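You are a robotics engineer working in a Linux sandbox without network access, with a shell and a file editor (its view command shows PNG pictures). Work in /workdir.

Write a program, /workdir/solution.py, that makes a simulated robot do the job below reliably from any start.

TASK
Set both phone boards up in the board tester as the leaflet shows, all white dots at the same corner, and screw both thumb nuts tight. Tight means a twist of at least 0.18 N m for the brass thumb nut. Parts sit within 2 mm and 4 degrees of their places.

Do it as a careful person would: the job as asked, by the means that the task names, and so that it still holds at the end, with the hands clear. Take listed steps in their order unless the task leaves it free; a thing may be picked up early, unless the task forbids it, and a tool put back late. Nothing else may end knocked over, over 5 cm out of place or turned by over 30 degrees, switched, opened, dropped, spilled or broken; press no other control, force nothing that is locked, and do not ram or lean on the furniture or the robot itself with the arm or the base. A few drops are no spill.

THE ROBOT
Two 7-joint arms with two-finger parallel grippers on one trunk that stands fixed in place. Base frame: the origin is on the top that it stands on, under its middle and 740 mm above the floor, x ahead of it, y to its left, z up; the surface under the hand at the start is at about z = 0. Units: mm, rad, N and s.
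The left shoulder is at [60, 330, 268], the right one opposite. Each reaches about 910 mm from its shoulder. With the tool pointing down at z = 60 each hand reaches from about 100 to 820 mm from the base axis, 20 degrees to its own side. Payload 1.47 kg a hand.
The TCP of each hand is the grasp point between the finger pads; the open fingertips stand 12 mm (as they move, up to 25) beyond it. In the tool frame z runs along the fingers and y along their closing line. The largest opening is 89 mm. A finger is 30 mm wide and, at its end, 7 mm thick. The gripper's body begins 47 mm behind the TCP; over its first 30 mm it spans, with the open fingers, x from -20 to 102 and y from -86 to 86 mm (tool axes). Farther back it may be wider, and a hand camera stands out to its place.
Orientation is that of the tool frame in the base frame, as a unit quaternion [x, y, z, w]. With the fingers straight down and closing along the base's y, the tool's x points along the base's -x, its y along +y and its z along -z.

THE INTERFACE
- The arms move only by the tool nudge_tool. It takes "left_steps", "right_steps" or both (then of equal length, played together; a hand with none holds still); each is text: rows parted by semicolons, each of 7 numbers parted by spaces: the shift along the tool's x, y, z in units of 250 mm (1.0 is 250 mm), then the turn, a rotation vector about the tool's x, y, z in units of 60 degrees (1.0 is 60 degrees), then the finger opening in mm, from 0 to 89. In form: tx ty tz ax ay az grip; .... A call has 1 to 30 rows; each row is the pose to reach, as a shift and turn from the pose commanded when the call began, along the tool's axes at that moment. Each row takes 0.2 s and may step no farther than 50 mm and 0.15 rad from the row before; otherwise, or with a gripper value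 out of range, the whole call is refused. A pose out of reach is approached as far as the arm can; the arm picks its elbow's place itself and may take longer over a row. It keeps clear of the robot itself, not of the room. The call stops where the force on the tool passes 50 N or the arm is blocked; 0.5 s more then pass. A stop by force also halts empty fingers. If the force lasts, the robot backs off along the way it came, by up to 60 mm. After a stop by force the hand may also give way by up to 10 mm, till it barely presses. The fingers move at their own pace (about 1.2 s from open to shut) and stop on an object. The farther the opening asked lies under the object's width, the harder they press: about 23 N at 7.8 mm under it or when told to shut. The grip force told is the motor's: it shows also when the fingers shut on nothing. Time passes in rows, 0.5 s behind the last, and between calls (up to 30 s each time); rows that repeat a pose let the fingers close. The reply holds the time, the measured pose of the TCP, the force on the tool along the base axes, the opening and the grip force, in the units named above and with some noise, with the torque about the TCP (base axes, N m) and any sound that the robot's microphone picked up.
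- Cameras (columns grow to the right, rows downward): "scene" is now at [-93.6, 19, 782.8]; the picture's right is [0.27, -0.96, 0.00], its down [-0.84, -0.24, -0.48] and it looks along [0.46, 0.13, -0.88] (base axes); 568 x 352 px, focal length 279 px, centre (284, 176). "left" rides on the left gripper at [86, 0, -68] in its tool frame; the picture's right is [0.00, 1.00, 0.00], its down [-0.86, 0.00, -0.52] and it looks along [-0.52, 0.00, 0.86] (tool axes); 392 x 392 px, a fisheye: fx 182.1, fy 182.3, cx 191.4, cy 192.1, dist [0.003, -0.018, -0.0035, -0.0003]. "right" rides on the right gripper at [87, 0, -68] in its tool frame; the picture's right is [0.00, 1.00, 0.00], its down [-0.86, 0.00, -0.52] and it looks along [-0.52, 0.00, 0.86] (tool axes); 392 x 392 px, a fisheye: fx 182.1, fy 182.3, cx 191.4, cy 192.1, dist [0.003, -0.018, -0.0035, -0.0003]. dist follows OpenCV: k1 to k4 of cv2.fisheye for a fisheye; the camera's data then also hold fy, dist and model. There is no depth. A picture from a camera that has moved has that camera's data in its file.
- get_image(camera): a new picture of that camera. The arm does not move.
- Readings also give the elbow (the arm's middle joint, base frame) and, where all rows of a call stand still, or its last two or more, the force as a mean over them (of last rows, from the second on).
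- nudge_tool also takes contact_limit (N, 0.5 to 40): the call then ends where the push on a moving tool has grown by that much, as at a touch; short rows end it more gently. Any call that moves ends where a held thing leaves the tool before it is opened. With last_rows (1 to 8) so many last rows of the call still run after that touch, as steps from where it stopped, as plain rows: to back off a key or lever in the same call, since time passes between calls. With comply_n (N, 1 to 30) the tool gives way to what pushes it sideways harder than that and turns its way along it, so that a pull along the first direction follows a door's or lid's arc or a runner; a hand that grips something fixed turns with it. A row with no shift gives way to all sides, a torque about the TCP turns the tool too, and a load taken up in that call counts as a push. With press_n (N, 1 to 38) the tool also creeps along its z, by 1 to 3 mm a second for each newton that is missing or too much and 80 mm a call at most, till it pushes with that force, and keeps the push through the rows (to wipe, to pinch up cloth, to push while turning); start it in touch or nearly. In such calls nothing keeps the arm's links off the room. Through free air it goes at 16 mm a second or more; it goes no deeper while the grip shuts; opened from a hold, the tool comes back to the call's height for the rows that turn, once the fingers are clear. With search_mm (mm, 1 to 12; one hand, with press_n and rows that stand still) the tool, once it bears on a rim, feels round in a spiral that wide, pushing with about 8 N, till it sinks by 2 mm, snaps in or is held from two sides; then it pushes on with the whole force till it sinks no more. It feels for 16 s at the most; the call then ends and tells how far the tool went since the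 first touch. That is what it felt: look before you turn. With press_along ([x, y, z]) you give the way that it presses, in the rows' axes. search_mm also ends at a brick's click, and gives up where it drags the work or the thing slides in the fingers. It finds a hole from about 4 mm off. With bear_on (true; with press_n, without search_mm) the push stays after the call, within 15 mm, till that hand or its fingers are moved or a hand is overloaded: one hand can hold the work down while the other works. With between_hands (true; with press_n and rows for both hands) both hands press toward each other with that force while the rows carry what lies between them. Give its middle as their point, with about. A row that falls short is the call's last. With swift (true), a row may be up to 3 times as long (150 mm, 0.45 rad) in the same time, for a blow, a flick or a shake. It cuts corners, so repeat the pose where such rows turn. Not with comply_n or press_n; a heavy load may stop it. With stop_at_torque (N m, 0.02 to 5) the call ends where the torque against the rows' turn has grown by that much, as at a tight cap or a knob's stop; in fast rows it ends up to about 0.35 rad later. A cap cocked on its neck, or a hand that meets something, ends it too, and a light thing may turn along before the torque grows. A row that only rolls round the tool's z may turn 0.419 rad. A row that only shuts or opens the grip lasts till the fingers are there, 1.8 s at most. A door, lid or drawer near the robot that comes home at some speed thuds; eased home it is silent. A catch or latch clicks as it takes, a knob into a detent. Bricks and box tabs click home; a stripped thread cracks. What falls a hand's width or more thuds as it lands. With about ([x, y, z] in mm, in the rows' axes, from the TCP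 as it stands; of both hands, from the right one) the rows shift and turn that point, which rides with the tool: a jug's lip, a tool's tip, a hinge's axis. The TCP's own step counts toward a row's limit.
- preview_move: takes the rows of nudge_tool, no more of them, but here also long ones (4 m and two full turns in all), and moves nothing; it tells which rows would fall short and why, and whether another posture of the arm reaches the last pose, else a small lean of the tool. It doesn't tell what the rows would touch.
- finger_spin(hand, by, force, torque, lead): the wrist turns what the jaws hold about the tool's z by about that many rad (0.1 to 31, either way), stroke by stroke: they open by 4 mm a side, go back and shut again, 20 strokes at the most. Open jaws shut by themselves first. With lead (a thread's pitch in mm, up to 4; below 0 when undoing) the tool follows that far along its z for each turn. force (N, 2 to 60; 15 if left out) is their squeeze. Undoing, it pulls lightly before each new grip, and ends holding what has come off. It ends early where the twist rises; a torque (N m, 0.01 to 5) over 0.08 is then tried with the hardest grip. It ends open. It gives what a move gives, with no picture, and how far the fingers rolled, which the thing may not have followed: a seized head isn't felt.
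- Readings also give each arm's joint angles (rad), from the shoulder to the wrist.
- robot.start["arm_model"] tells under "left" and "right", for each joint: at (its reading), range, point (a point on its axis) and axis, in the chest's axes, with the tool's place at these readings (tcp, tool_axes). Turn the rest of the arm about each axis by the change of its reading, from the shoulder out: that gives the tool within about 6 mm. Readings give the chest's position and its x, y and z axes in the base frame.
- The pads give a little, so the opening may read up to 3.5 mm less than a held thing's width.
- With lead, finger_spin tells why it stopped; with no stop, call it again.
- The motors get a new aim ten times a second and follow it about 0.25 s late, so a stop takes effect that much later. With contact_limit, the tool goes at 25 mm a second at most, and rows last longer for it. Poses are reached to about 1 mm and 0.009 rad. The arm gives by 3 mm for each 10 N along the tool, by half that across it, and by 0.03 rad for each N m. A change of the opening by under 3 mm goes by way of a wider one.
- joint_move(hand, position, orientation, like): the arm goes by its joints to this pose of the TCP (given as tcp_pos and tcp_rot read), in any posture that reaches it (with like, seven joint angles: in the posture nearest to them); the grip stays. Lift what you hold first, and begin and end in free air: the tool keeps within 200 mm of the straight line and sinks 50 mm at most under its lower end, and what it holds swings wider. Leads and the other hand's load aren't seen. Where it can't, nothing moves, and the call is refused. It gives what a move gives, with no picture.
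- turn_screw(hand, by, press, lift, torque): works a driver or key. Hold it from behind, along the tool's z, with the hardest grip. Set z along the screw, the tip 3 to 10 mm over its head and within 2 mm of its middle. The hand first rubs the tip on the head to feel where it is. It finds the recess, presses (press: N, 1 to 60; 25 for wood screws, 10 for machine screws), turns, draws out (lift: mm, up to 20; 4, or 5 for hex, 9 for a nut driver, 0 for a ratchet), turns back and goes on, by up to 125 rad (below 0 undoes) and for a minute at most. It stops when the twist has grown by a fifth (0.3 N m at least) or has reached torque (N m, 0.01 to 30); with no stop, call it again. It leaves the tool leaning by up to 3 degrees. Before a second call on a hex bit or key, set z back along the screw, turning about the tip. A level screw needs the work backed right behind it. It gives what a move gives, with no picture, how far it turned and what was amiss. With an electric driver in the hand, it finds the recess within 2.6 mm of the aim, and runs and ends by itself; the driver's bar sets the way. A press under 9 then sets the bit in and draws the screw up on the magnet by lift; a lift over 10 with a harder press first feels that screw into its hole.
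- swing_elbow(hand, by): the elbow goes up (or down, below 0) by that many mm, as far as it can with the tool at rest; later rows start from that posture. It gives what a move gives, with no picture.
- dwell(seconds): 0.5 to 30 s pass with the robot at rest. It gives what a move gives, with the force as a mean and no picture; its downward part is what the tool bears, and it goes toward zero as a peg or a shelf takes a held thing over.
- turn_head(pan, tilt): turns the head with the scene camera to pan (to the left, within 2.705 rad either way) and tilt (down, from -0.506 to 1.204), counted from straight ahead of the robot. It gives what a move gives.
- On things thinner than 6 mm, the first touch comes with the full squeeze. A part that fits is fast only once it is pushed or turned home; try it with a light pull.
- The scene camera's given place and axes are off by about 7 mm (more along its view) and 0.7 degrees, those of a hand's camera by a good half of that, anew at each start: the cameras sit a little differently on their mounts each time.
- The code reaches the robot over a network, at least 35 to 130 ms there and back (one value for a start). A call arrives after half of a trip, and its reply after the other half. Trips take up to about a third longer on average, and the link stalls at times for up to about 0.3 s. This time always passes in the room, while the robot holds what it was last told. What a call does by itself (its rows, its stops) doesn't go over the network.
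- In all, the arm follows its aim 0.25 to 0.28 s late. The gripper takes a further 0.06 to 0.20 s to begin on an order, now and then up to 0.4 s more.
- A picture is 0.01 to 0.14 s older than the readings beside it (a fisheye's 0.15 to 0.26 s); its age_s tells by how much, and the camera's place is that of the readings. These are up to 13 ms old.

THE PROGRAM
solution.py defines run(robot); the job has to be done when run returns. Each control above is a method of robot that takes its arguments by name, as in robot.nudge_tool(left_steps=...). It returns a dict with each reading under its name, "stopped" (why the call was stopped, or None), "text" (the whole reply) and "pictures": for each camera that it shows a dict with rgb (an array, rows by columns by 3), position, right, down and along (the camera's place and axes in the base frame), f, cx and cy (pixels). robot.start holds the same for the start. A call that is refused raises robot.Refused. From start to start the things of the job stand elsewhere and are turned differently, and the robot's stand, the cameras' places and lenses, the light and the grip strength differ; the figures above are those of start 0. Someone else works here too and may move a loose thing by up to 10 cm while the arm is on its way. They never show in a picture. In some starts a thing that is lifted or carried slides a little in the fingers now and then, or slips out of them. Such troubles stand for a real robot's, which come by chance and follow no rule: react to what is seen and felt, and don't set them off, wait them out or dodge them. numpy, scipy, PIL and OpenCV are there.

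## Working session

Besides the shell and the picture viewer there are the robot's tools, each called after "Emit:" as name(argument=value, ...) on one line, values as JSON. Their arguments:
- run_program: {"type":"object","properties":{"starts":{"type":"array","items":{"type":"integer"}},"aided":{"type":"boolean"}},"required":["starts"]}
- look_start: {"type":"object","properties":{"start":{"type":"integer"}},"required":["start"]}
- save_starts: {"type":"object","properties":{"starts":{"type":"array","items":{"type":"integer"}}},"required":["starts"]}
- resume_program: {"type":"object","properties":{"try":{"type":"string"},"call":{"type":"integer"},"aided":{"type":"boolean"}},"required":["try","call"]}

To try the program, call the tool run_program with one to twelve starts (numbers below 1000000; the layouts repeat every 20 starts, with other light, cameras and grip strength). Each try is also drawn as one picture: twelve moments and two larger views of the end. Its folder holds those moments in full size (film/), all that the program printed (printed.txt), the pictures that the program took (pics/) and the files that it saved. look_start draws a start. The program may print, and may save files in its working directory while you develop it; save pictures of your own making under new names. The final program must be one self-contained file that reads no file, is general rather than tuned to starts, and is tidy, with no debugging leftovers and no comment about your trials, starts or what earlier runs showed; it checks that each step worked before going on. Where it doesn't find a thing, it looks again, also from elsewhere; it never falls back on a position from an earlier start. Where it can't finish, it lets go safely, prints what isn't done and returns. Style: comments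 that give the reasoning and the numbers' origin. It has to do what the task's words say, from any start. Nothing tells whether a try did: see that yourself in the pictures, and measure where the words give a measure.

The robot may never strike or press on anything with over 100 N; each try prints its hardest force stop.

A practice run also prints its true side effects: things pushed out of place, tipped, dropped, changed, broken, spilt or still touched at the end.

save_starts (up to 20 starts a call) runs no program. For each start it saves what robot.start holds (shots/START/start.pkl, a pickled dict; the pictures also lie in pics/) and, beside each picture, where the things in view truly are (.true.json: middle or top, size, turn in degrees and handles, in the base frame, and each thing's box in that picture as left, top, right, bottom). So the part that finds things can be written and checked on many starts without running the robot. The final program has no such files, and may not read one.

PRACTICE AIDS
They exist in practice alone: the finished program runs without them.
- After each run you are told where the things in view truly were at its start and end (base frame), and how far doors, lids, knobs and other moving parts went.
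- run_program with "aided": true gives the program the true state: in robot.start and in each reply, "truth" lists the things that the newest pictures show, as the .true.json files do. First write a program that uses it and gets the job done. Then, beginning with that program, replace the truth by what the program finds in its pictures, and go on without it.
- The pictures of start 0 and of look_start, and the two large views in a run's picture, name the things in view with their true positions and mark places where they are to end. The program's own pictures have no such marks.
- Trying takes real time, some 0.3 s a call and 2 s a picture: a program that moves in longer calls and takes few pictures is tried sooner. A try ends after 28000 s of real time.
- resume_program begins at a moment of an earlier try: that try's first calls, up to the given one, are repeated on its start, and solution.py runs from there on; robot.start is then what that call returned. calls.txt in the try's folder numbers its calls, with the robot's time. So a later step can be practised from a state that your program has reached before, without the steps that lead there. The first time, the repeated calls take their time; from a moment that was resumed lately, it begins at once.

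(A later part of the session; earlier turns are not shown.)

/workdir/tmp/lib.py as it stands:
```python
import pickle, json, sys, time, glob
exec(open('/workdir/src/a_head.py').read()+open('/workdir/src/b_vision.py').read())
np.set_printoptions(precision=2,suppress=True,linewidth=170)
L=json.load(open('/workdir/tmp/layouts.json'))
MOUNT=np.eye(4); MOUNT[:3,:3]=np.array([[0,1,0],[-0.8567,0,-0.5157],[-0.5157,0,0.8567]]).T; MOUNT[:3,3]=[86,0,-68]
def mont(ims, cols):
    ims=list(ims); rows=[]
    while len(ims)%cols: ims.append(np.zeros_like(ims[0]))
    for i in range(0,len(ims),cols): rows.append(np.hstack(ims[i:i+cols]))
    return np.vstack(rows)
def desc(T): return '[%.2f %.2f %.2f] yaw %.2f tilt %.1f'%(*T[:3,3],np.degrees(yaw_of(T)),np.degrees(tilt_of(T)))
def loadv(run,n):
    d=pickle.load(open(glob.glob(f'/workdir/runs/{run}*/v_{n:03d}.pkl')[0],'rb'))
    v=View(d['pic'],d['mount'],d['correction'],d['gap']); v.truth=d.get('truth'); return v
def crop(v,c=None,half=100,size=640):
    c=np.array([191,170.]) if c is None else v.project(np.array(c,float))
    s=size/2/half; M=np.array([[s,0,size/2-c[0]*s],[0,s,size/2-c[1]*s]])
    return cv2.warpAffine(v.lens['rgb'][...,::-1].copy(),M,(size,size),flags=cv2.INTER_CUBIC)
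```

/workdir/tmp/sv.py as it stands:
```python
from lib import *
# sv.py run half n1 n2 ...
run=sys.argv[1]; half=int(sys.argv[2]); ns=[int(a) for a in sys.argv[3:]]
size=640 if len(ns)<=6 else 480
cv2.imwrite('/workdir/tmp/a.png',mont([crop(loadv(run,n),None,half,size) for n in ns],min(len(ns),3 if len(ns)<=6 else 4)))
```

```bash
cd /workdir; cut -c1-250 runs/010_start0/printed.txt | grep -v "spot " | sed -n 1,125p
```

```text
  15.4 #8 look 1 left [220.3 18.6 199.9] yaw 44.3 lean [0.  9.9] j7 102 elbow z 549
  15.4    measure tester base [260.27 25.10 -2.47] yaw 84.59 tilt 0.0 q 0.98 n 122 TRUE [256.0, 22.0] yaw 85.0 tilt 0 z [0.0, 58.0] 
  18.5 #13 look 2 left [230.1 20.2 100.3] yaw 46.6 lean [0.2 9.7] j7 112 elbow z 561
  23.7 #18 look 3 left [230.2 33.5 100.0] yaw -56.5 lean [-0.1  9.7] j7 -3 elbow z 563
  28.8 #23 look 4 left [310.8 20.6 100.5] yaw -159.8 lean [0.1 9.9] j7 -123 elbow z 561
  28.8    fit_edges tester base [256.70 22.33 -0.00] yaw 84.50 tilt 0.0 q 0.98 n 487 TRUE [256.0, 22.0] yaw 85.0 tilt 0 z [0.0, 58.0] corr [-0.21  3.4   0.1 ] [-0.29 -0.05  0.02]
  28.8 CHECKPOINT cal call 23
  34.1 #31 look 5 left [370.2 324.0 102.0] yaw -100.1 lean [-0.2 -0.4] j7 -90 elbow z 559
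  34.1    measure locating plate [369.96 288.59 16.98] yaw -102.85 tilt 0.0 q 0.97 n 117 TRUE [370.0, 289.0] yaw -103.0 tilt 0 z [17.0, 26.0] 
  42.4 #40 look 6 left [362.7 253.3 100.1] yaw 77.0 lean [0. 0.] j7 85 elbow z 563
  42.4    measure locating plate [370.13 288.39 16.90] yaw -102.87 tilt 0.0 q 0.93 n 111 TRUE [370.0, 289.0] yaw -103.0 tilt 0 z [17.0, 26.0] 
  44.4   grip 66.0 gap 66.0 force 0.0 F [0.0, 0.7, 0.3] z 99.9
  48.7 #49   approach in 4 calls miss [ 0.27 -0.39 -0.14] rot [-0.    0.   -0.21]
  51.3 #50   feel from [ 0.27 -0.39 13.86] free miss [-0.03  0.61 -0.14] rot [-0.    0.   -0.21] z 40.4 F [-0.5, 0.4, -0.6] gap 66.0
  53.1   grip 44.0 gap 52.2 force 22.6 F [-0.4, 0.2, 0.1] z 40.5
  62.1 #57 look 7 left [260.5 57.0 99.8] yaw -94.8 lean [-0. -0.] j7 -44 elbow z 563
  62.1    measure_held locating plate [260.67 57.88 76.35] yaw 85.15 tilt 0.1 q 0.98 n 81 TRUE [260.0, 58.0] yaw 85.0 tilt 0 z [76.0, 86.0] 
  62.1 held change [0.23 -0.22 0.14] yaw 0.21 tilt 0.1
  62.1    fit_edges tester base [256.93 22.25 -0.16] yaw 84.52 tilt 0.0 q 0.97 n 61 TRUE [256.0, 22.0] yaw 85.0 tilt 0 z [0.0, 58.0] 
  63.1 OFFSET (-1.5, -0.5)
  77.3 #73   approach in 15 calls miss [ 0.24 -0.54  1.31] rot [0.14 0.06 0.15]
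  77.3        hover part [-1.96 -0.76 61.31] yaw 0.15 tilt 0.2 tips z 61.99 F [0.3, -1.0, -0.7] T [0.0, 0.01, 0.03]
  78.8 #74   feel from [0. 0. 9.] TOUCH miss [-0.4  0.3  5.6] rot [-0.16  0.01  0.  ] z 81.2 F [0.5, 0.3, 0.9] gap 52.2
  78.8        feel part [-1.76 -0.34 57.91] yaw 0.15 tilt 0.1 tips z 58.59 F [0.5, 0.3, 0.9] T [-0.06, -0.02, 0.0]
  86.8 #75 TEXT ['the left tool went since the first touch: [-1.0, 3.6, -37.8]', 'stopped in row 2 (left hand): it sank and bears again, or is held from two sides; the commanded pose is now the measured one']
  86.8 search took 8.0 stopped in row 2 (left hand): it sank and bears again, or is held from two sides; the commanded pose is now the measured one
  86.8        search part [0.78 0.41 20.01] yaw -0.01 tilt 0.1 tips z 20.69 F [0.4, 0.4, -0.3] T [-0.04, -0.03, 0.0]
  87.8 #76   feel from [0. 0. 5.] TOUCH miss [ 0.1 -0.4  4.9] rot [-0.    0.   -0.08] z 43.2 F [0.2, 1.4, 1.2] gap 52.2
  87.8        feel2 part [0.39 0.27 19.91] yaw -0.10 tilt 0.1 tips z 20.59 F [0.2, 1.4, 1.2] T [0.07, -0.01, 0.02]
  88.6 #78 look 8 left [256.8 21.2 43.4] yaw -95.4 lean [-0.1 -0.2] j7 -37 elbow z 559
  88.6    measure_held locating plate [257.01 22.14 20.14] yaw 84.45 tilt 0.1 q 0.81 n 67 TRUE [257.0, 22.0] yaw 85.0 tilt 0 z [20.0, 29.0] 
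  88.6 held change [-0.02 -0.01 0.15] yaw -0.05 tilt 0.2
  88.6    fit_edges tester base [257.30 23.23 0.69] yaw 84.10 tilt 0.0 q 0.98 n 61 TRUE [256.0, 23.0] yaw 85.0 tilt 0 z [0.0, 58.0] 
  91.3 OFFSET (2.5, 2)
  96.1 #84   approach in 5 calls miss [ 0.35  0.24 -0.29] rot [-0.02  0.07 -0.1 ]
  96.1        hover part [2.76 1.70 59.71] yaw -0.10 tilt 0.1 tips z 60.39 F [0.0, 0.3, -0.9] T [-0.04, 0.0, 0.0]
  97.5 #85   feel from [0. 0. 9.] TOUCH miss [0.2 0.  6.8] rot [ 0.  0. -0.] z 80.8 F [-0.2, -1.1, -0.7] gap 52.2
  97.5        feel part [2.78 1.50 57.51] yaw -0.10 tilt 0.1 tips z 58.19 F [-0.2, -1.1, -0.7] T [0.0, 0.0, -0.03]
 119.3 #86 TEXT ['the left tool went since the first touch: [-0.4, 0.8, -0.4]']
 119.3 search took 21.8 None
 119.3        search part [1.88 1.06 19.30] yaw 0.64 tilt 0.4 tips z 19.99 F [2.7, 5.9, 11.4] T [0.12, 0.08, -0.08]
 120.6 #87   feel from [0. 0. 5.] TOUCH miss [0.  0.1 5.1] rot [-0.  0. -0.] z 42.7 F [2.5, -0.1, 1.7] gap 52.2
 120.6        feel2 part [1.98 1.07 19.40] yaw 0.64 tilt 0.4 tips z 20.09 F [2.5, -0.1, 1.7] T [0.05, -0.02, -0.12]
 121.3 #89 look 9 left [255.5 23.2 43.4] yaw -94.9 lean [0.3 0.4] j7 -37 elbow z 560
 121.3    measure_held locating plate [255.80 23.54 20.65] yaw 84.98 tilt 0.3 q 0.78 n 64 TRUE [256.0, 24.0] yaw 85.0 tilt 0 z [20.0, 30.0] 
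 121.3 held change [-0.32 -0.03 0.73] yaw -0.01 tilt 0.3
 121.3    fit_edges tester base [256.24 23.96 0.75] yaw 84.42 tilt 0.0 q 0.98 n 51 TRUE [256.0, 23.0] yaw 85.0 tilt 0 z [0.0, 58.0] 
 124.1   grip 62.0 gap 62.6 force 0.0 F [-0.5, -0.3, -0.5] z 42.7
 125.8 #93 look 10 left [252.5 22.2 62.8] yaw -94.5 lean [0.2 0.3] j7 -38 elbow z 563
 125.8    fit_edges tester base [256.17 23.55 0.47] yaw 84.58 tilt 0.0 q 0.97 n 70 TRUE [256.0, 23.0] yaw 85.0 tilt 0 z [0.0, 58.0] 
 125.8    fit_edges locating plate [255.61 23.08 20.47] yaw 84.72 tilt 0.0 q 0.90 n 96 TRUE [255.0, 24.0] yaw 85.0 tilt 0 z [20.0, 29.0] 
 125.8 CHECK [-0.53 0.51 20.00] yaw 0.14 tilt 0.0
 125.8    fit_edges locating plate [255.66 23.28 20.01] yaw 84.71 tilt 0.4 q 0.91 n 97 TRUE [255.0, 24.0] yaw 85.0 tilt 0 z [20.0, 29.0] 
 125.8 CHECK [-0.32 0.48 19.54] yaw 0.13 tilt 0.4
 128.6   grip 89.0 gap 88.8 force 0.0 F [-0.5, 0.4, 0.5] z 100.0
 130.8 #99 look 11 left [260.3 58.4 100.5] yaw -95.3 lean [-0.2  0. ] j7 -46 elbow z 566
 130.8    fit_edges tester base [256.08 23.17 0.19] yaw 84.63 tilt 0.0 q 0.98 n 122 TRUE [256.0, 23.0] yaw 85.0 tilt 0 z [0.0, 58.0] 
 130.8    fit_edges locating plate [255.63 23.34 20.19] yaw 84.75 tilt 0.0 q 0.92 n 110 TRUE [255.0, 24.0] yaw 85.0 tilt 0 z [20.0, 29.0] 
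 130.8 CHECK [0.13 0.46 20.00] yaw 0.12 tilt 0.0
 130.8    fit_edges locating plate [255.63 23.37 20.03] yaw 84.75 tilt 0.1 q 0.91 n 109 TRUE [255.0, 24.0] yaw 85.0 tilt 0 z [20.0, 29.0] 
 130.8 CHECK [0.16 0.46 19.84] yaw 0.12 tilt 0.1
 130.8 CHECKPOINT locating call 99
 143.6 #108 look 12 left [467.8 -132.8 100.5] yaw 75.0 lean [ 0.1 -0.2] j7 123 elbow z 474
 143.6    measure signal board [489.31 -82.89 16.99] yaw -100.85 tilt 0.0 q 0.98 n 101 TRUE [489.0, -83.0] yaw -101.0 tilt 0 z [17.0, 20.0] 
 145.9   grip 40.0 gap 40.3 force 0.0 F [0.2, 0.0, 1.1] z 100.2
 154.1 #121   approach in 8 calls miss [ 0.09 -0.11 -0.2 ] rot [-0.06  0.25 -0.28]
 156.6 #122   feel from [ 0.09 -0.11 13.8 ] free miss [ 0.59  0.09 -0.4 ] rot [ 0.22 -0.27  0.3 ] z 39.9 F [0.3, -0.2, -0.1] gap 40.3
 158.5   grip 18.0 gap 26.1 force 22.8 F [0.2, 0.0, 0.2] z 39.9
 167.7 #129 look 13 left [258.5 57.6 100.4] yaw -95.2 lean [-0.3  0.1] j7 -46 elbow z 566
 167.7    measure_held signal board [258.77 58.81 77.02] yaw 84.43 tilt 0.8 q 0.79 n 67 TRUE [258.0, 59.0] yaw 85.0 tilt 0 z [77.0, 80.0] 
 167.7 held change [0.95 0.36 -0.44] yaw -0.05 tilt 0.9
 167.7    fit_edges locating plate [255.84 23.30 19.99] yaw 84.66 tilt 0.0 q 0.95 n 90 TRUE [255.0, 24.0] yaw 85.0 tilt 0 z [20.0, 29.0] 
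 184.5 #145   approach in 15 calls miss [0.19 0.01 0.28] rot [0.06 0.04 0.05]
 184.5        hover part [0.05 -0.17 34.28] yaw 0.05 tilt 0.1 tips z 32.29 F [0.6, 0.4, -0.6] T [0.0, -0.04, 0.01]
 185.2 #147 look 14 left [255.8 20.8 57.9] yaw -94.9 lean [-0.3 -0.8] j7 -37 elbow z 559
 185.2    measure_held signal board [256.09 22.40 34.60] yaw 84.80 tilt 1.1 q 0.75 n 64 TRUE [256.0, 22.0] yaw 85.0 tilt 1 z [35.0, 38.0] 
 185.2 held change [0.01 0.01 0.07] yaw 0.10 tilt 1.0
 185.2    fit_edges locating plate [255.70 23.36 19.66] yaw 84.83 tilt 0.0 q 0.87 n 53 TRUE [255.0, 24.0] yaw 85.0 tilt 0 z [20.0, 29.0] 
 185.2        hover again part [-0.00 -0.30 34.87] yaw -0.02 tilt 1.1 tips z 32.49 F [-0.7, 0.5, -0.1] T [-0.01, -0.01, 0.03]
 194.3 #156   approach in 9 calls miss [-0.04  0.03  0.35] rot [ 0.11 -0.38 -0.11]
 194.3        hover part [0.08 -0.11 31.35] yaw -0.10 tilt 0.4 tips z 28.99 F [0.4, -0.2, 0.6] T [0.02, 0.05, 0.0]
 195.4 #157   feel from [0. 0. 8.] TOUCH miss [ 0.3 -0.8  8. ] rot [-0.  0.  0.] z 54.3 F [0.1, 0.7, 0.9] gap 26.1
 195.4        touch part [-0.69 -0.48 31.35] yaw -0.10 tilt 0.4 tips z 28.99 F [0.1, 0.7, 0.9] T [-0.01, -0.01, 0.0]
 196.1        nudge part [0.37 0.02 31.35] yaw -0.10 tilt 0.4 tips z 28.99 F [-0.3, -0.4, -0.1] T [-0.02, -0.02, -0.02]
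 196.9 #160 look 15 left [255.6 21.9 54.3] yaw -95.0 lean [0.1 0.2] j7 -38 elbow z 560
 196.9    measure_held signal board [255.99 23.33 30.80] yaw 84.80 tilt 0.5 q 0.74 n 63 TRUE [255.0, 23.0] yaw 85.0 tilt 1 z [31.0, 35.0] 
 196.9 held change [0.32 0.04 -0.21] yaw 0.05 tilt 0.2
 196.9    fit_edges locating plate [255.76 22.87 19.90] yaw 84.99 tilt 0.0 q 0.83 n 55 TRUE [255.0, 23.0] yaw 85.0 tilt 0 z [20.0, 29.0] 
 199.0   grip 36.0 gap 36.0 force 0.2 F [-0.4, -0.5, 0.0] z 54.3
 200.7 #164 look 16 left [255.3 22.4 74.4] yaw -95.0 lean [0.1 0.2] j7 -39 elbow z 565
 200.7    fit_edges locating plate [255.81 22.93 19.79] yaw 84.86 tilt 0.0 q 0.81 n 61 TRUE [255.0, 23.0] yaw 85.0 tilt 0 z [20.0, 29.0] 
 200.7    fit_edges signal board [255.92 23.30 25.79] yaw 85.11 tilt 0.0 q 0.89 n 92 TRUE [256.0, 23.0] yaw 85.0 tilt 0 z [26.0, 29.0] 
 200.7 CHECK [0.38 -0.08 26.00] yaw 0.24 tilt 0.0
 200.7    fit_edges signal board [255.77 22.07 27.58] yaw 85.10 tilt 2.0 q 0.88 n 91 TRUE [256.0, 23.0] yaw 85.0 tilt 0 z [26.0, 29.0] 
 200.7 CHECK [-0.86 -0.04 27.79] yaw 0.23 tilt 2.0
 203.4   grip 89.0 gap 88.9 force 0.1 F [-0.9, -0.2, 0.6] z 99.8
 205.6 #170 look 17 left [258.6 57.3 100.1] yaw -95.0 lean [-0.4  0.4] j7 -46 elbow z 565
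 205.6    fit_edges locating plate [255.78 22.63 19.81] yaw 84.82 tilt 0.0 q 0.89 n 107 TRUE [255.0, 23.0] yaw 85.0 tilt 0 z [20.0, 29.0] 
 205.6    fit_edges signal board [255.73 22.62 25.81] yaw 84.87 tilt 0.0 q 1.00 n 103 TRUE [256.0, 23.0] yaw 85.0 tilt 0 z [26.0, 29.0] 
 205.6 CHECK [-0.01 0.06 26.00] yaw 0.05 tilt 0.0
 205.6    fit_edges signal board [255.70 22.33 26.87] yaw 84.87 tilt 1.5 q 1.00 n 103 TRUE [256.0, 23.0] yaw 85.0 tilt 0 z [26.0, 29.0] 
 205.6 CHECK [-0.31 0.06 27.06] yaw 0.05 tilt 1.5
 205.6 CHECKPOINT signal call 170
 210.9 #178 look 18 left [456.2 303.7 99.7] yaw -103.9 lean [-0.4  0. ] j7 -100 elbow z 562
 210.9    measure pin plate [452.68 269.97 17.15] yaw -102.95 tilt 0.0 q 0.95 n 108 TRUE [453.0, 270.0] yaw -103.0 tilt 0 z [17.0, 26.0] 
 219.3 #187 look 19 left [445.8 234.8 99.8] yaw 77.0 lean [-0.2 -0. ] j7 91 elbow z 561
 219.3    measure pin plate [452.86 269.67 17.08] yaw -102.95 tilt 0.0 q 0.97 n 111 TRUE [453.0, 270.0] yaw -103.0 tilt 0 z [17.0, 26.0] 
 221.1   grip 58.0 gap 58.2 force 0.1 F [0.6, -0.3, 0.4] z 99.5
 225.4 #196   approach in 4 calls miss [-0.16 -0.07 -0.7 ] rot [-0.16  0.02 -0.13]
 227.7 #197   feel from [-0.16 -0.07 13.3 ] free miss [0.14 0.03 0.2 ] rot [-0.16  0.02 -0.13] z 42.1 F [-0.5, 0.1, 0.1] gap 58.2
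 229.4   grip 36.0 gap 43.9 force 22.8 F [-0.1, 0.5, 1.1] z 42.1
 238.3 #204 look 20 left [258.5 58.2 100.3] yaw -95.4 lean [-0.  -0.2] j7 -42 elbow z 566
 238.3    measure_held pin plate [258.66 59.28 75.13] yaw 84.80 tilt 0.5 q 0.94 n 74 TRUE [258.0, 59.0] yaw 85.0 tilt 0 z [75.0, 84.0] 
 238.3 held change [0.79 -0.05 -0.20] yaw 0.07 tilt 0.2
 238.3    fit_edges tester base [256.29 23.32 0.25] yaw 84.68 tilt 0.0 q 0.98 n 94 TRUE [256.0, 23.0] yaw 85.0 tilt 0 z [0.0, 58.0] 
 239.3 OFFSET (0, 0)
 244.1 #210   approach in 5 calls miss [ 0.11  0.01 -0.08] rot [ 0.13 -0.15 -0.16]
 244.1        hover part [0.08 -0.17 59.93] yaw -0.16 tilt 0.2 tips z 61.57 F [0.6, -0.8, -0.5] T [-0.02, 0.02, 0.03]
 246.1 #211   feel from [0. 0. 9.] free miss [-0.4  0.2 -0.6] rot [0. 0. 0.] z 75.8 F [0.8, 0.4, -0.3] gap 43.9
 246.1        feel part [0.24 0.24 50.33] yaw -0.16 tilt 0.2 tips z 51.97 F [0.8, 0.4, -0.3] T [0.03, -0.02, 0.02]
 248.7        press part [0.13 0.07 28.72] yaw -0.23 tilt 0.1 tips z 30.37 F [-1.9, 3.6, 9.0] T [0.1, 0.06, 0.04]
 249.8 #213   feel from [0. 0. 5.] TOUCH miss [-0.1  0.1  5. ] rot [-0.01 -0.16  0.  ] z 54.2 F [0.2, -0.3, -0.4] gap 43.9
 249.8        feel2 part [0.22 0.11 28.73] yaw -0.23 tilt 0.2 tips z 30.37 F [0.2, -0.3, -0.4] T [0.05, 0.0, 0.0]
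 250.6 #215 look 21 left [255.9 21.8 54.7] yaw -95.6 lean [0.2 0.1] j7 -38 elbow z 563
 250.6    measure_held pin plate [256.18 22.50 29.83] yaw 84.44 tilt 0.2 q 0.87 n 68 TRUE [256.0, 23.0] yaw 84.0 tilt 0 z [29.0, 39.0] 
```

```bash
cd /workdir; cut -c1-250 runs/010_start0/printed.txt | grep -v "spot " | sed -n 126,215p
```

```text
 250.6 held change [-0.27 -0.04 0.34] yaw -0.14 tilt 0.3
 250.6    fit_edges tester base [256.32 23.75 0.79] yaw 84.42 tilt 0.0 q 0.98 n 47 TRUE [256.0, 23.0] yaw 85.0 tilt 0 z [0.0, 58.0] 
 251.9   grip 54.0 gap 53.8 force 0.0 F [0.7, 0.4, 0.9] z 54.1
 253.6 #219 look 22 left [255.8 22.1 74.3] yaw -95.6 lean [0.1 0. ] j7 -38 elbow z 565
 253.6    fit_edges tester base [256.29 23.88 0.24] yaw 84.53 tilt 0.0 q 0.81 n 55 TRUE [256.0, 23.0] yaw 85.0 tilt 0 z [0.0, 58.0] 
 253.6    fit_edges pin plate [256.15 23.00 29.24] yaw 84.48 tilt 0.0 q 0.93 n 97 TRUE [256.0, 23.0] yaw 84.0 tilt 0 z [29.0, 38.0] 
 253.6 CHECK [-0.89 0.05 29.00] yaw -0.05 tilt 0.0
 253.6    fit_edges pin plate [256.13 22.80 29.61] yaw 84.47 tilt 0.1 q 0.93 n 97 TRUE [256.0, 23.0] yaw 84.0 tilt 0 z [29.0, 38.0] 
 253.6 CHECK [-1.09 0.06 29.37] yaw -0.06 tilt 0.1
 256.1   grip 89.0 gap 88.9 force 0.0 F [-1.2, 0.0, -0.6] z 99.4
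 258.3 #225 look 23 left [260.7 57.9 100.7] yaw -95.6 lean [-0.3  0.3] j7 -43 elbow z 564
 258.3    fit_edges tester base [256.39 22.91 0.09] yaw 84.67 tilt 0.0 q 0.99 n 123 TRUE [256.0, 23.0] yaw 85.0 tilt 0 z [0.0, 58.0] 
 258.3    fit_edges pin plate [256.49 22.56 29.09] yaw 84.45 tilt 0.0 q 0.94 n 107 TRUE [256.0, 23.0] yaw 84.0 tilt 0 z [29.0, 38.0] 
 258.3 CHECK [-0.33 -0.13 29.00] yaw -0.22 tilt 0.0
 258.3    fit_edges pin plate [256.44 22.58 29.62] yaw 84.43 tilt 0.9 q 0.93 n 106 TRUE [256.0, 23.0] yaw 84.0 tilt 0 z [29.0, 38.0] 
 258.3 CHECK [-0.31 -0.08 29.52] yaw -0.24 tilt 0.9
 258.3 CHECKPOINT pin call 225
 272.2 #234 look 24 left [404.3 -119.6 100.1] yaw 82.8 lean [-0.2 -0. ] j7 133 elbow z 510
 272.2    measure logic board [418.65 -69.08 16.91] yaw -101.03 tilt 0.0 q 1.00 n 107 TRUE [418.0, -69.0] yaw -101.0 tilt 0 z [17.0, 20.0] 
 274.7   grip 40.0 gap 40.6 force 0.1 F [0.1, -0.6, -0.2] z 99.9
 279.3 #243   approach in 4 calls miss [ 0.25  0.18 -0.12] rot [ 0.15 -0.18 -0.  ]
 281.9 #244   feel from [ 0.25  0.18 13.88] free miss [-0.35  0.48  0.28] rot [ 0.15 -0.18 -0.  ] z 40.5 F [1.0, 0.5, -0.1] gap 40.6
 283.6   grip 18.0 gap 26.1 force 23.0 F [-0.2, 0.2, -0.1] z 40.4
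 292.6 #251 look 25 left [260.6 58.0 100.0] yaw -95.0 lean [ 0.3 -0. ] j7 -42 elbow z 565
 292.6    measure_held logic board [261.05 58.77 75.98] yaw 84.60 tilt 0.9 q 0.80 n 71 TRUE [260.0, 58.0] yaw 85.0 tilt 0 z [76.0, 80.0] 
 292.6 held change [1.14 -0.57 -0.58] yaw -0.36 tilt 1.0
 292.6    fit_edges pin plate [256.33 22.52 29.80] yaw 84.40 tilt 0.0 q 0.94 n 79 TRUE [256.0, 23.0] yaw 84.0 tilt 0 z [29.0, 38.0] 
 299.4 #257   approach in 5 calls miss [ 0.16 -0.19  0.05] rot [0.01 0.03 0.14]
 299.4        hover part [-0.18 -0.16 43.05] yaw 0.14 tilt 0.0 tips z 42.59 F [0.3, 0.6, -0.2] T [0.02, -0.02, -0.02]
 300.2 #259 look 26 left [256.0 20.4 68.4] yaw -95.0 lean [-0.  -0.9] j7 -37 elbow z 565
 300.2    measure_held logic board [256.29 21.20 44.70] yaw 84.85 tilt 0.4 q 0.94 n 84 TRUE [256.0, 21.0] yaw 85.0 tilt 1 z [44.0, 48.0] 
 300.2 held change [-0.34 0.02 0.36] yaw 0.26 tilt 0.4
 300.2    fit_edges pin plate [254.95 21.62 33.25] yaw 84.80 tilt 0.0 q 0.60 n 38 TRUE [256.0, 23.0] yaw 84.0 tilt 0 z [29.0, 38.0] 
 300.2        hover again part [0.37 -1.41 40.05] yaw -0.01 tilt 0.5 tips z 42.69 F [0.0, 0.5, 0.3] T [0.01, 0.0, 0.01]
 308.5 #268   approach in 9 calls miss [-0.3   0.13  0.16] rot [-0.05  0.19 -0.01]
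 308.5        hover part [0.08 0.39 40.16] yaw -0.01 tilt 0.2 tips z 42.79 F [-0.1, 0.3, -0.8] T [-0.02, 0.04, 0.01]
 310.2 #269   feel from [0. 0. 8.] TOUCH miss [ 0.  -0.4  3.6] rot [-0.01 -0.16 -0.  ] z 63.7 F [-0.1, 1.1, 0.8] gap 26.1
 310.2        touch part [-0.32 0.29 35.76] yaw -0.01 tilt 0.1 tips z 38.39 F [-0.1, 1.1, 0.8] T [0.03, 0.0, 0.0]
 311.0 #271 look 27 left [254.5 19.8 63.8] yaw -95.1 lean [-0.1 -1.3] j7 -36 elbow z 563
 311.0    measure_held logic board [254.85 21.10 39.84] yaw 84.61 tilt 0.4 q 0.98 n 87 TRUE [254.0, 20.0] yaw 85.0 tilt 1 z [40.0, 44.0] 
 311.0 held change [0.35 0.01 -0.30] yaw -0.21 tilt 0.4
 311.0    fit_edges pin plate [256.25 22.72 29.30] yaw 84.60 tilt 0.0 q 0.89 n 55 TRUE [256.0, 23.0] yaw 84.0 tilt 0 z [29.0, 38.0] 
 312.2   grip 36.0 gap 36.1 force 0.1 F [0.6, 0.3, -0.6] z 63.6
 314.0 #275 look 28 left [254.5 20.2 84.5] yaw -95.1 lean [-0.1 -1.3] j7 -37 elbow z 563
 314.0    fit_edges pin plate [256.24 22.41 29.68] yaw 84.63 tilt 0.0 q 0.93 n 82 TRUE [256.0, 23.0] yaw 85.0 tilt 0 z [29.0, 38.0] 
 314.0    fit_edges logic board [255.35 21.58 35.68] yaw 82.91 tilt 0.0 q 0.80 n 86 TRUE [255.0, 20.0] yaw 83.0 tilt 3 z [35.0, 41.0] 
 314.0 CHECK [-0.91 0.81 35.00] yaw -1.72 tilt 0.0
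 314.0    fit_edges logic board [255.22 15.70 44.49] yaw 85.25 tilt 5.9 q 0.64 n 68 TRUE [255.0, 20.0] yaw 83.0 tilt 3 z [35.0, 41.0] 
 314.0 CHECK [-6.78 0.38 43.81] yaw 0.61 tilt 5.9
 316.8   grip 89.0 gap 88.1 force 0.1 F [1.0, 0.2, -1.5] z 99.7
 318.9 #281 look 29 left [257.8 59.2 99.6] yaw -95.1 lean [-0.1 -1.3] j7 -41 elbow z 566
 318.9    fit_edges pin plate [256.37 22.34 29.39] yaw 84.73 tilt 0.0 q 0.94 n 107 TRUE [256.0, 23.0] yaw 85.0 tilt 0 z [29.0, 38.0] 
 318.9    fit_edges logic board [255.83 20.45 35.39] yaw 83.34 tilt 0.0 q 0.80 n 86 TRUE [255.0, 20.0] yaw 83.0 tilt 3 z [35.0, 41.0] 
 318.9 CHECK [-1.93 0.36 35.00] yaw -1.40 tilt 0.0
 318.9    fit_edges logic board [255.48 19.95 41.16] yaw 83.43 tilt 5.3 q 0.71 n 76 TRUE [255.0, 20.0] yaw 83.0 tilt 3 z [35.0, 41.0] 
 318.9 CHECK [-2.46 0.66 40.77] yaw -1.30 tilt 5.3
 318.9 CHECKPOINT logic call 281
 324.1 #289 look 30 left [292.1 341.1 102.0] yaw -103.8 lean [-0.  -0.2] j7 -90 elbow z 518
 324.1    measure pressure plate [286.91 307.60 16.57] yaw -102.92 tilt 0.0 q 0.98 n 129 TRUE [287.0, 308.0] yaw -103.0 tilt 0 z [17.0, 25.0] 
 332.6 #298 look 31 left [280.9 272.5 100.7] yaw 76.9 lean [ 0.2 -0.2] j7 77 elbow z 516
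 332.6    measure pressure plate [287.35 307.04 16.74] yaw -102.85 tilt 0.0 q 0.98 n 130 TRUE [287.0, 308.0] yaw -103.0 tilt 0 z [17.0, 25.0] 
 334.8   grip 54.0 gap 53.5 force 0.0 F [0.1, 0.4, 0.5] z 100.4
 339.3 #307   approach in 4 calls miss [-0.35  0.36 -0.13] rot [-0.07  0.09 -0.22]
 341.8 #308   feel from [-0.35  0.36 13.87] free miss [-0.15 -0.74  0.07] rot [ 0.11 -0.5   0.26] z 42.1 F [-0.2, -0.2, 0.2] gap 53.5
 343.2   grip 32.0 gap 40.1 force 18.7 F [0.2, -0.7, -0.8] z 42.0
 352.1 #315 look 32 left [260.0 57.4 100.4] yaw -94.8 lean [-0.9  0.1] j7 -46 elbow z 565
 352.1    measure_held pressure plate [259.76 56.75 75.06] yaw 85.16 tilt 0.4 q 0.94 n 89 TRUE [259.0, 57.0] yaw 85.0 tilt 1 z [75.0, 83.0] 
 352.1 held change [0.01 0.05 -0.07] yaw 0.19 tilt 0.1
 352.1    fit_edges tester base [256.18 22.98 0.30] yaw 84.69 tilt 0.0 q 0.97 n 93 TRUE [256.0, 23.0] yaw 85.0 tilt 0 z [0.0, 58.0] 
 353.0 OFFSET (0, 0)
 357.8 #321   approach in 5 calls miss [ 0.42  0.35 -0.12] rot [ 0.19 -0.08 -0.02]
 357.8        hover part [0.47 -0.41 59.88] yaw -0.02 tilt 0.2 tips z 61.23 F [0.1, -0.1, -0.4] T [0.04, -0.01, 0.01]
 359.5 #322   feel from [0. 0. 9.] TOUCH miss [0.  0.  4.6] rot [-0.  0. -0.] z 81.1 F [-0.2, 0.3, 0.0] gap 40.1
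 359.5        feel part [0.47 -0.41 55.48] yaw -0.02 tilt 0.2 tips z 56.83 F [-0.2, 0.3, 0.0] T [-0.03, 0.0, 0.01]
 362.8 #323 TEXT ['the left tool went since the first touch: [-0.6, 1.0, -16.9]', 'stopped in row 2 (left hand): it sank and bears again, or is held from two sides; the commanded pose is now the measured one']
 362.8 search took 3.3 stopped in row 2 (left hand): it sank and bears again, or is held from two sides; the commanded pose is now the measured one
 362.8        search part [0.99 0.28 38.58] yaw -0.02 tilt 0.4 tips z 39.93 F [-1.0, 0.2, 0.3] T [-0.02, -0.02, -0.04]
 364.1 #324   feel from [0. 0. 5.] TOUCH miss [ 0.1 -0.1  5. ] rot [-0. -0. -0.] z 64.2 F [-0.2, 1.5, 0.6] gap 40.1
 364.1        feel2 part [0.90 0.17 38.58] yaw -0.02 tilt 0.4 tips z 39.93 F [-0.2, 1.5, 0.6] T [-0.01, 0.01, -0.01]
 364.8 #326 look 33 left [256.3 24.2 64.6] yaw -95.3 lean [-0.2  0.5] j7 -40 elbow z 561
 364.8    measure_held pressure plate [256.15 22.73 40.48] yaw 84.60 tilt 3.1 q 0.78 n 75 TRUE [256.0, 23.0] yaw 85.0 tilt 2 z [37.0, 50.0] 
 364.8 held change [-0.56 0.05 1.19] yaw -0.01 tilt 2.9
 364.8    fit_edges tester base [256.37 23.88 0.46] yaw 84.48 tilt 0.0 q 1.00 n 51 TRUE [256.0, 23.0] yaw 85.0 tilt 0 z [0.0, 58.0] 
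 367.5   grip 50.0 gap 49.5 force 0.1 F [-0.5, 0.3, -0.8] z 64.2
 369.3 #330 look 34 left [255.9 24.2 84.3] yaw -95.3 lean [-0.2  0.5] j7 -41 elbow z 566
 369.3    fit_edges tester base [256.31 23.51 0.15] yaw 84.48 tilt 0.0 q 0.84 n 59 TRUE [256.0, 23.0] yaw 85.0 tilt 0 z [0.0, 58.0] 
 369.3    fit_edges pressure plate [256.30 24.12 38.15] yaw 84.85 tilt 0.0 q 0.75 n 92 TRUE [256.0, 23.0] yaw 85.0 tilt 2 z [37.0, 50.0] 
 369.3 CHECK [0.61 0.07 38.00] yaw 0.37 tilt 0.0
 369.3    fit_edges pressure plate [256.28 20.33 44.31] yaw 84.01 tilt 5.4 q 0.67 n 83 TRUE [256.0, 23.0] yaw 85.0 tilt 2 z [37.0, 50.0] 
 369.3 CHECK [-3.17 -0.27 44.16] yaw -0.47 tilt 5.4
```

```bash
cd /workdir; cat tmp/t2.py | head -40; cat tmp/t6.py
```

```text
from lib import *
def load(run,name): return pickle.load(open(f'{run}/v_{name}.pkl','rb'))
def overlay(v,sh,w,scale=4,size=(640,480)):
    pts,seen,across,clear=find_edges(v,sh,w,1.5)
    px=v.project(apply(w,pts)); c=v.project(apply(w,[0,0,sh.top]))
    allp=v.project(apply(w,sh.edges[:,:3])); ext=np.abs(allp-c).max(0)
    scale=min(size[0]/2/(ext[0]+8),size[1]/2/(ext[1]+8))
    M=np.array([[scale,0,size[0]/2-c[0]*scale],[0,scale,size[1]/2-c[1]*scale]])
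    im=cv2.warpAffine(v.image.clip(0,255).astype(np.uint8)[...,::-1].copy(),M,size,flags=cv2.INTER_CUBIC)
    for p,s,a,cl in zip(px,seen,across,clear):
        ok=cl and abs((p-s)@a)<0.7
        cv2.circle(im,tuple(np.round(M@[*p,1]).astype(int)),1,(0,255,255) if ok else (255,0,255),-1)
    return im
if __name__=='__main__':
    run='runs/004_start0'
    V={n:[View(load(run,f'{n}_{k}')['pic'],MOUNT,np.eye(4),89) for k in range(5)] for n in ['base','press','loc','pin','logic','sig']}
    for v in V['base']: print('tool',desc(v.tool@FLIP))
    t0=time.time()
    f=fit_edges(V['base'],BASE,level((257,23,0),rad(86)),FLAT,(8,5,3,2,1.5,1.5),calibrate=True)
    print(desc(f.where),f.quality,f.count,f.correction[:3,3],np.degrees(turn_of(f.correction)),time.time()-t0)
    C=f.correction
    ims=[]
    for n,sh in [('base',BASE),('loc',LOCATING),('pin',PIN),('press',PRESSURE),('sig',SIGNAL),('logic',LOGIC)]:
        tr=L['0'][sh.name]
        for k,v in enumerate(V[n]):
            v.correct(C); t0=time.time()
            sp=spot(v,sh,(tr[0]-120,tr[0]+120,tr[1]-120,tr[1]+120),20,lambda P:True)
            t1=time.time()
            if not sp: print(n,k,'none'); continue
            f=measure(v,sh,sp[0][1])
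            print(n,k,'spot %.2f'%sp[0][0],desc(sp[0][1]),'|',desc(f.where),'q %.2f n %d'%(f.quality,f.count),'dot %.2f %.2f'%(dot_contrast(v,sh,f.where),dot_contrast(v,sh,f.where@level((0,0,0),np.pi))) if sh.dot else '',tr,'%.1f %.1f'%(t1-t0,time.time()-t1))
            if k==0: ims.append(overlay(v,sh,f.where))
    cv2.imwrite('tmp/a.png',mont(ims,3))
from lib import *
def load(run,name): return pickle.load(open(f'{run}/v_{name}.pkl','rb'))
run='runs/004_start0'
V={n:[View(load(run,f'{n}_{k}')['pic'],MOUNT,np.eye(4),89) for k in range(5)] for n in ['base','press','loc','logic','sig']}
f=fit_edges(V['base'],BASE,level((257,23,0),rad(86)),FLAT,(8,5,3,2,1.5,1.5),calibrate=True)
print(desc(f.where),f.quality,f.correction[:3,3],np.degrees(turn_of(f.correction)))
for vs in V.values():
    for v in vs: v.correct(f.correction)
for n,sh in (('press',PRESSURE),('loc',LOCATING)):
    t=L['0'][sh.name]
    for v in []: print(n,desc(fit_edges([v],sh,level((t[0],t[1],17),rad(t[3])),ANY_HEIGHT).where))
W=[loadv('007',n) for n in (1,2,3,4)]
f=fit_edges(W,BASE,level((257,23,0),rad(86)),FLAT,(8,5,3,2,1.5,1.5),calibrate=True)
print(desc(f.where),f.quality,f.correction[:3,3],np.degrees(turn_of(f.correction)))
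for n,k in (('sig',9),('logic',15)):
    v=loadv('007',k); v.correct(f.correction); V[n].append(v)
names='hl hw nx ny t c0 c1 c2 c3 h0 h1 cw'.split()
def make(p,sh):
    hl,hw,nx,ny,t,c0,c1,c2,c3,h0,h1,cw=p
    def ep(poly,ref,top,depth,sp,inset):
        rows=[]
        for i in range(len(poly)):
            a,b=poly[i],poly[(i+1)%len(poly)]; ln=norm(ref[(i+1)%len(poly)]-ref[i]); way=(b-a)/norm(b-a)
            cnt=max(1,round((ln-2*inset)/sp))
            for s in (inset+(np.arange(cnt)+.5)/cnt*(ln-2*inset))/ln: rows.append([*(a+(b-a)*s),top,way[1],-way[0],depth])
        return np.array(rows)
    out=np.array([(-hl,-hw),(hl,-hw),(hl,ny),(nx,ny),(nx,hw),(-hl,hw)])
    e=[ep(out,sh.outline,t,t,2,1)]
    xs=ep(sh.outline,sh.outline,t,t,2,1)[:,0]; e[0]=e[0][~np.any([(xs>r[0,0]-1.5)&(xs<r[1,0]+1.5) for _,r in sh.patches],axis=0)]
    for (a,b,h),(_,ref) in zip(((c0,c1,h0),(c2,c3,h1)),sh.patches):
        q=ep(box(a,b,-cw,cw),ref,t+h,h,2,1.5); e.append(q[np.abs(q[:,3])>.5])
    return Shape(sh.name,sh.colour,sh.outline,t,np.vstack(e),[],thin=True)
def pts_of(sh,v,w):
    p=sh.edges[:,:3].copy(); eye=apply(inv(w),v.camera[:3,3])-p
    side=(eye[:,:2]*sh.edges[:,3:5]).sum(1)>0; p[side,2]-=sh.edges[side,5]; return p
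for n,sh in (('sig',SIGNAL),('logic',LOGIC)):
    t=L['0'][sh.name]; w0=level((t[0],t[1],17),rad(t[3]))
    p0=np.array([31,13,19,3,1.0,sh.patches[0][1][0,0],sh.patches[0][1][1,0],sh.patches[1][1][0,0],sh.patches[1][1][1,0],1.5,1.5,12])
    vs=V[n]; x=np.r_[p0,np.zeros(4+3*len(vs))]
    def poses(x): return [w0@level(x[12:15]+x[16+3*i:19+3*i],x[15]) for i in range(len(vs))]
    for reach in (3,2,1.2,1.2):
        m=make(x[:12],sh); E=[]
        for v,w in zip(vs,poses(x)):
            v.free[:]=1; E.append(find_edges(v,m,w,reach))
        def res(x):
            m=make(x[:12],sh)
            return np.r_[np.concatenate([(((v.project(apply(w,pts_of(m,v,w)))-e[1])*e[2]).sum(1))[e[3]] for v,w,e in zip(vs,poses(x),E)]),x[16:]*1.5,(x[:12]-p0)*.05,x[14]*.5]
        r=least_squares(res,x,loss='cauchy',f_scale=.35); x=r.x
    print(n,' '.join('%s %.2f'%i for i in zip(names,x[:12])),x[12:16],np.median(np.abs(r.fun)))
    print(x[16:].reshape(-1,3))
    m=make(x[:12],sh)
    for v in vs: f=fit_edges([v],m,w0,ANY_HEIGHT); print(desc(f.where),f.quality)
```

```bash
cd /workdir; python3 tmp/sv.py 010 75 13 15 16 25 27 28
```

```text
(no output)
```

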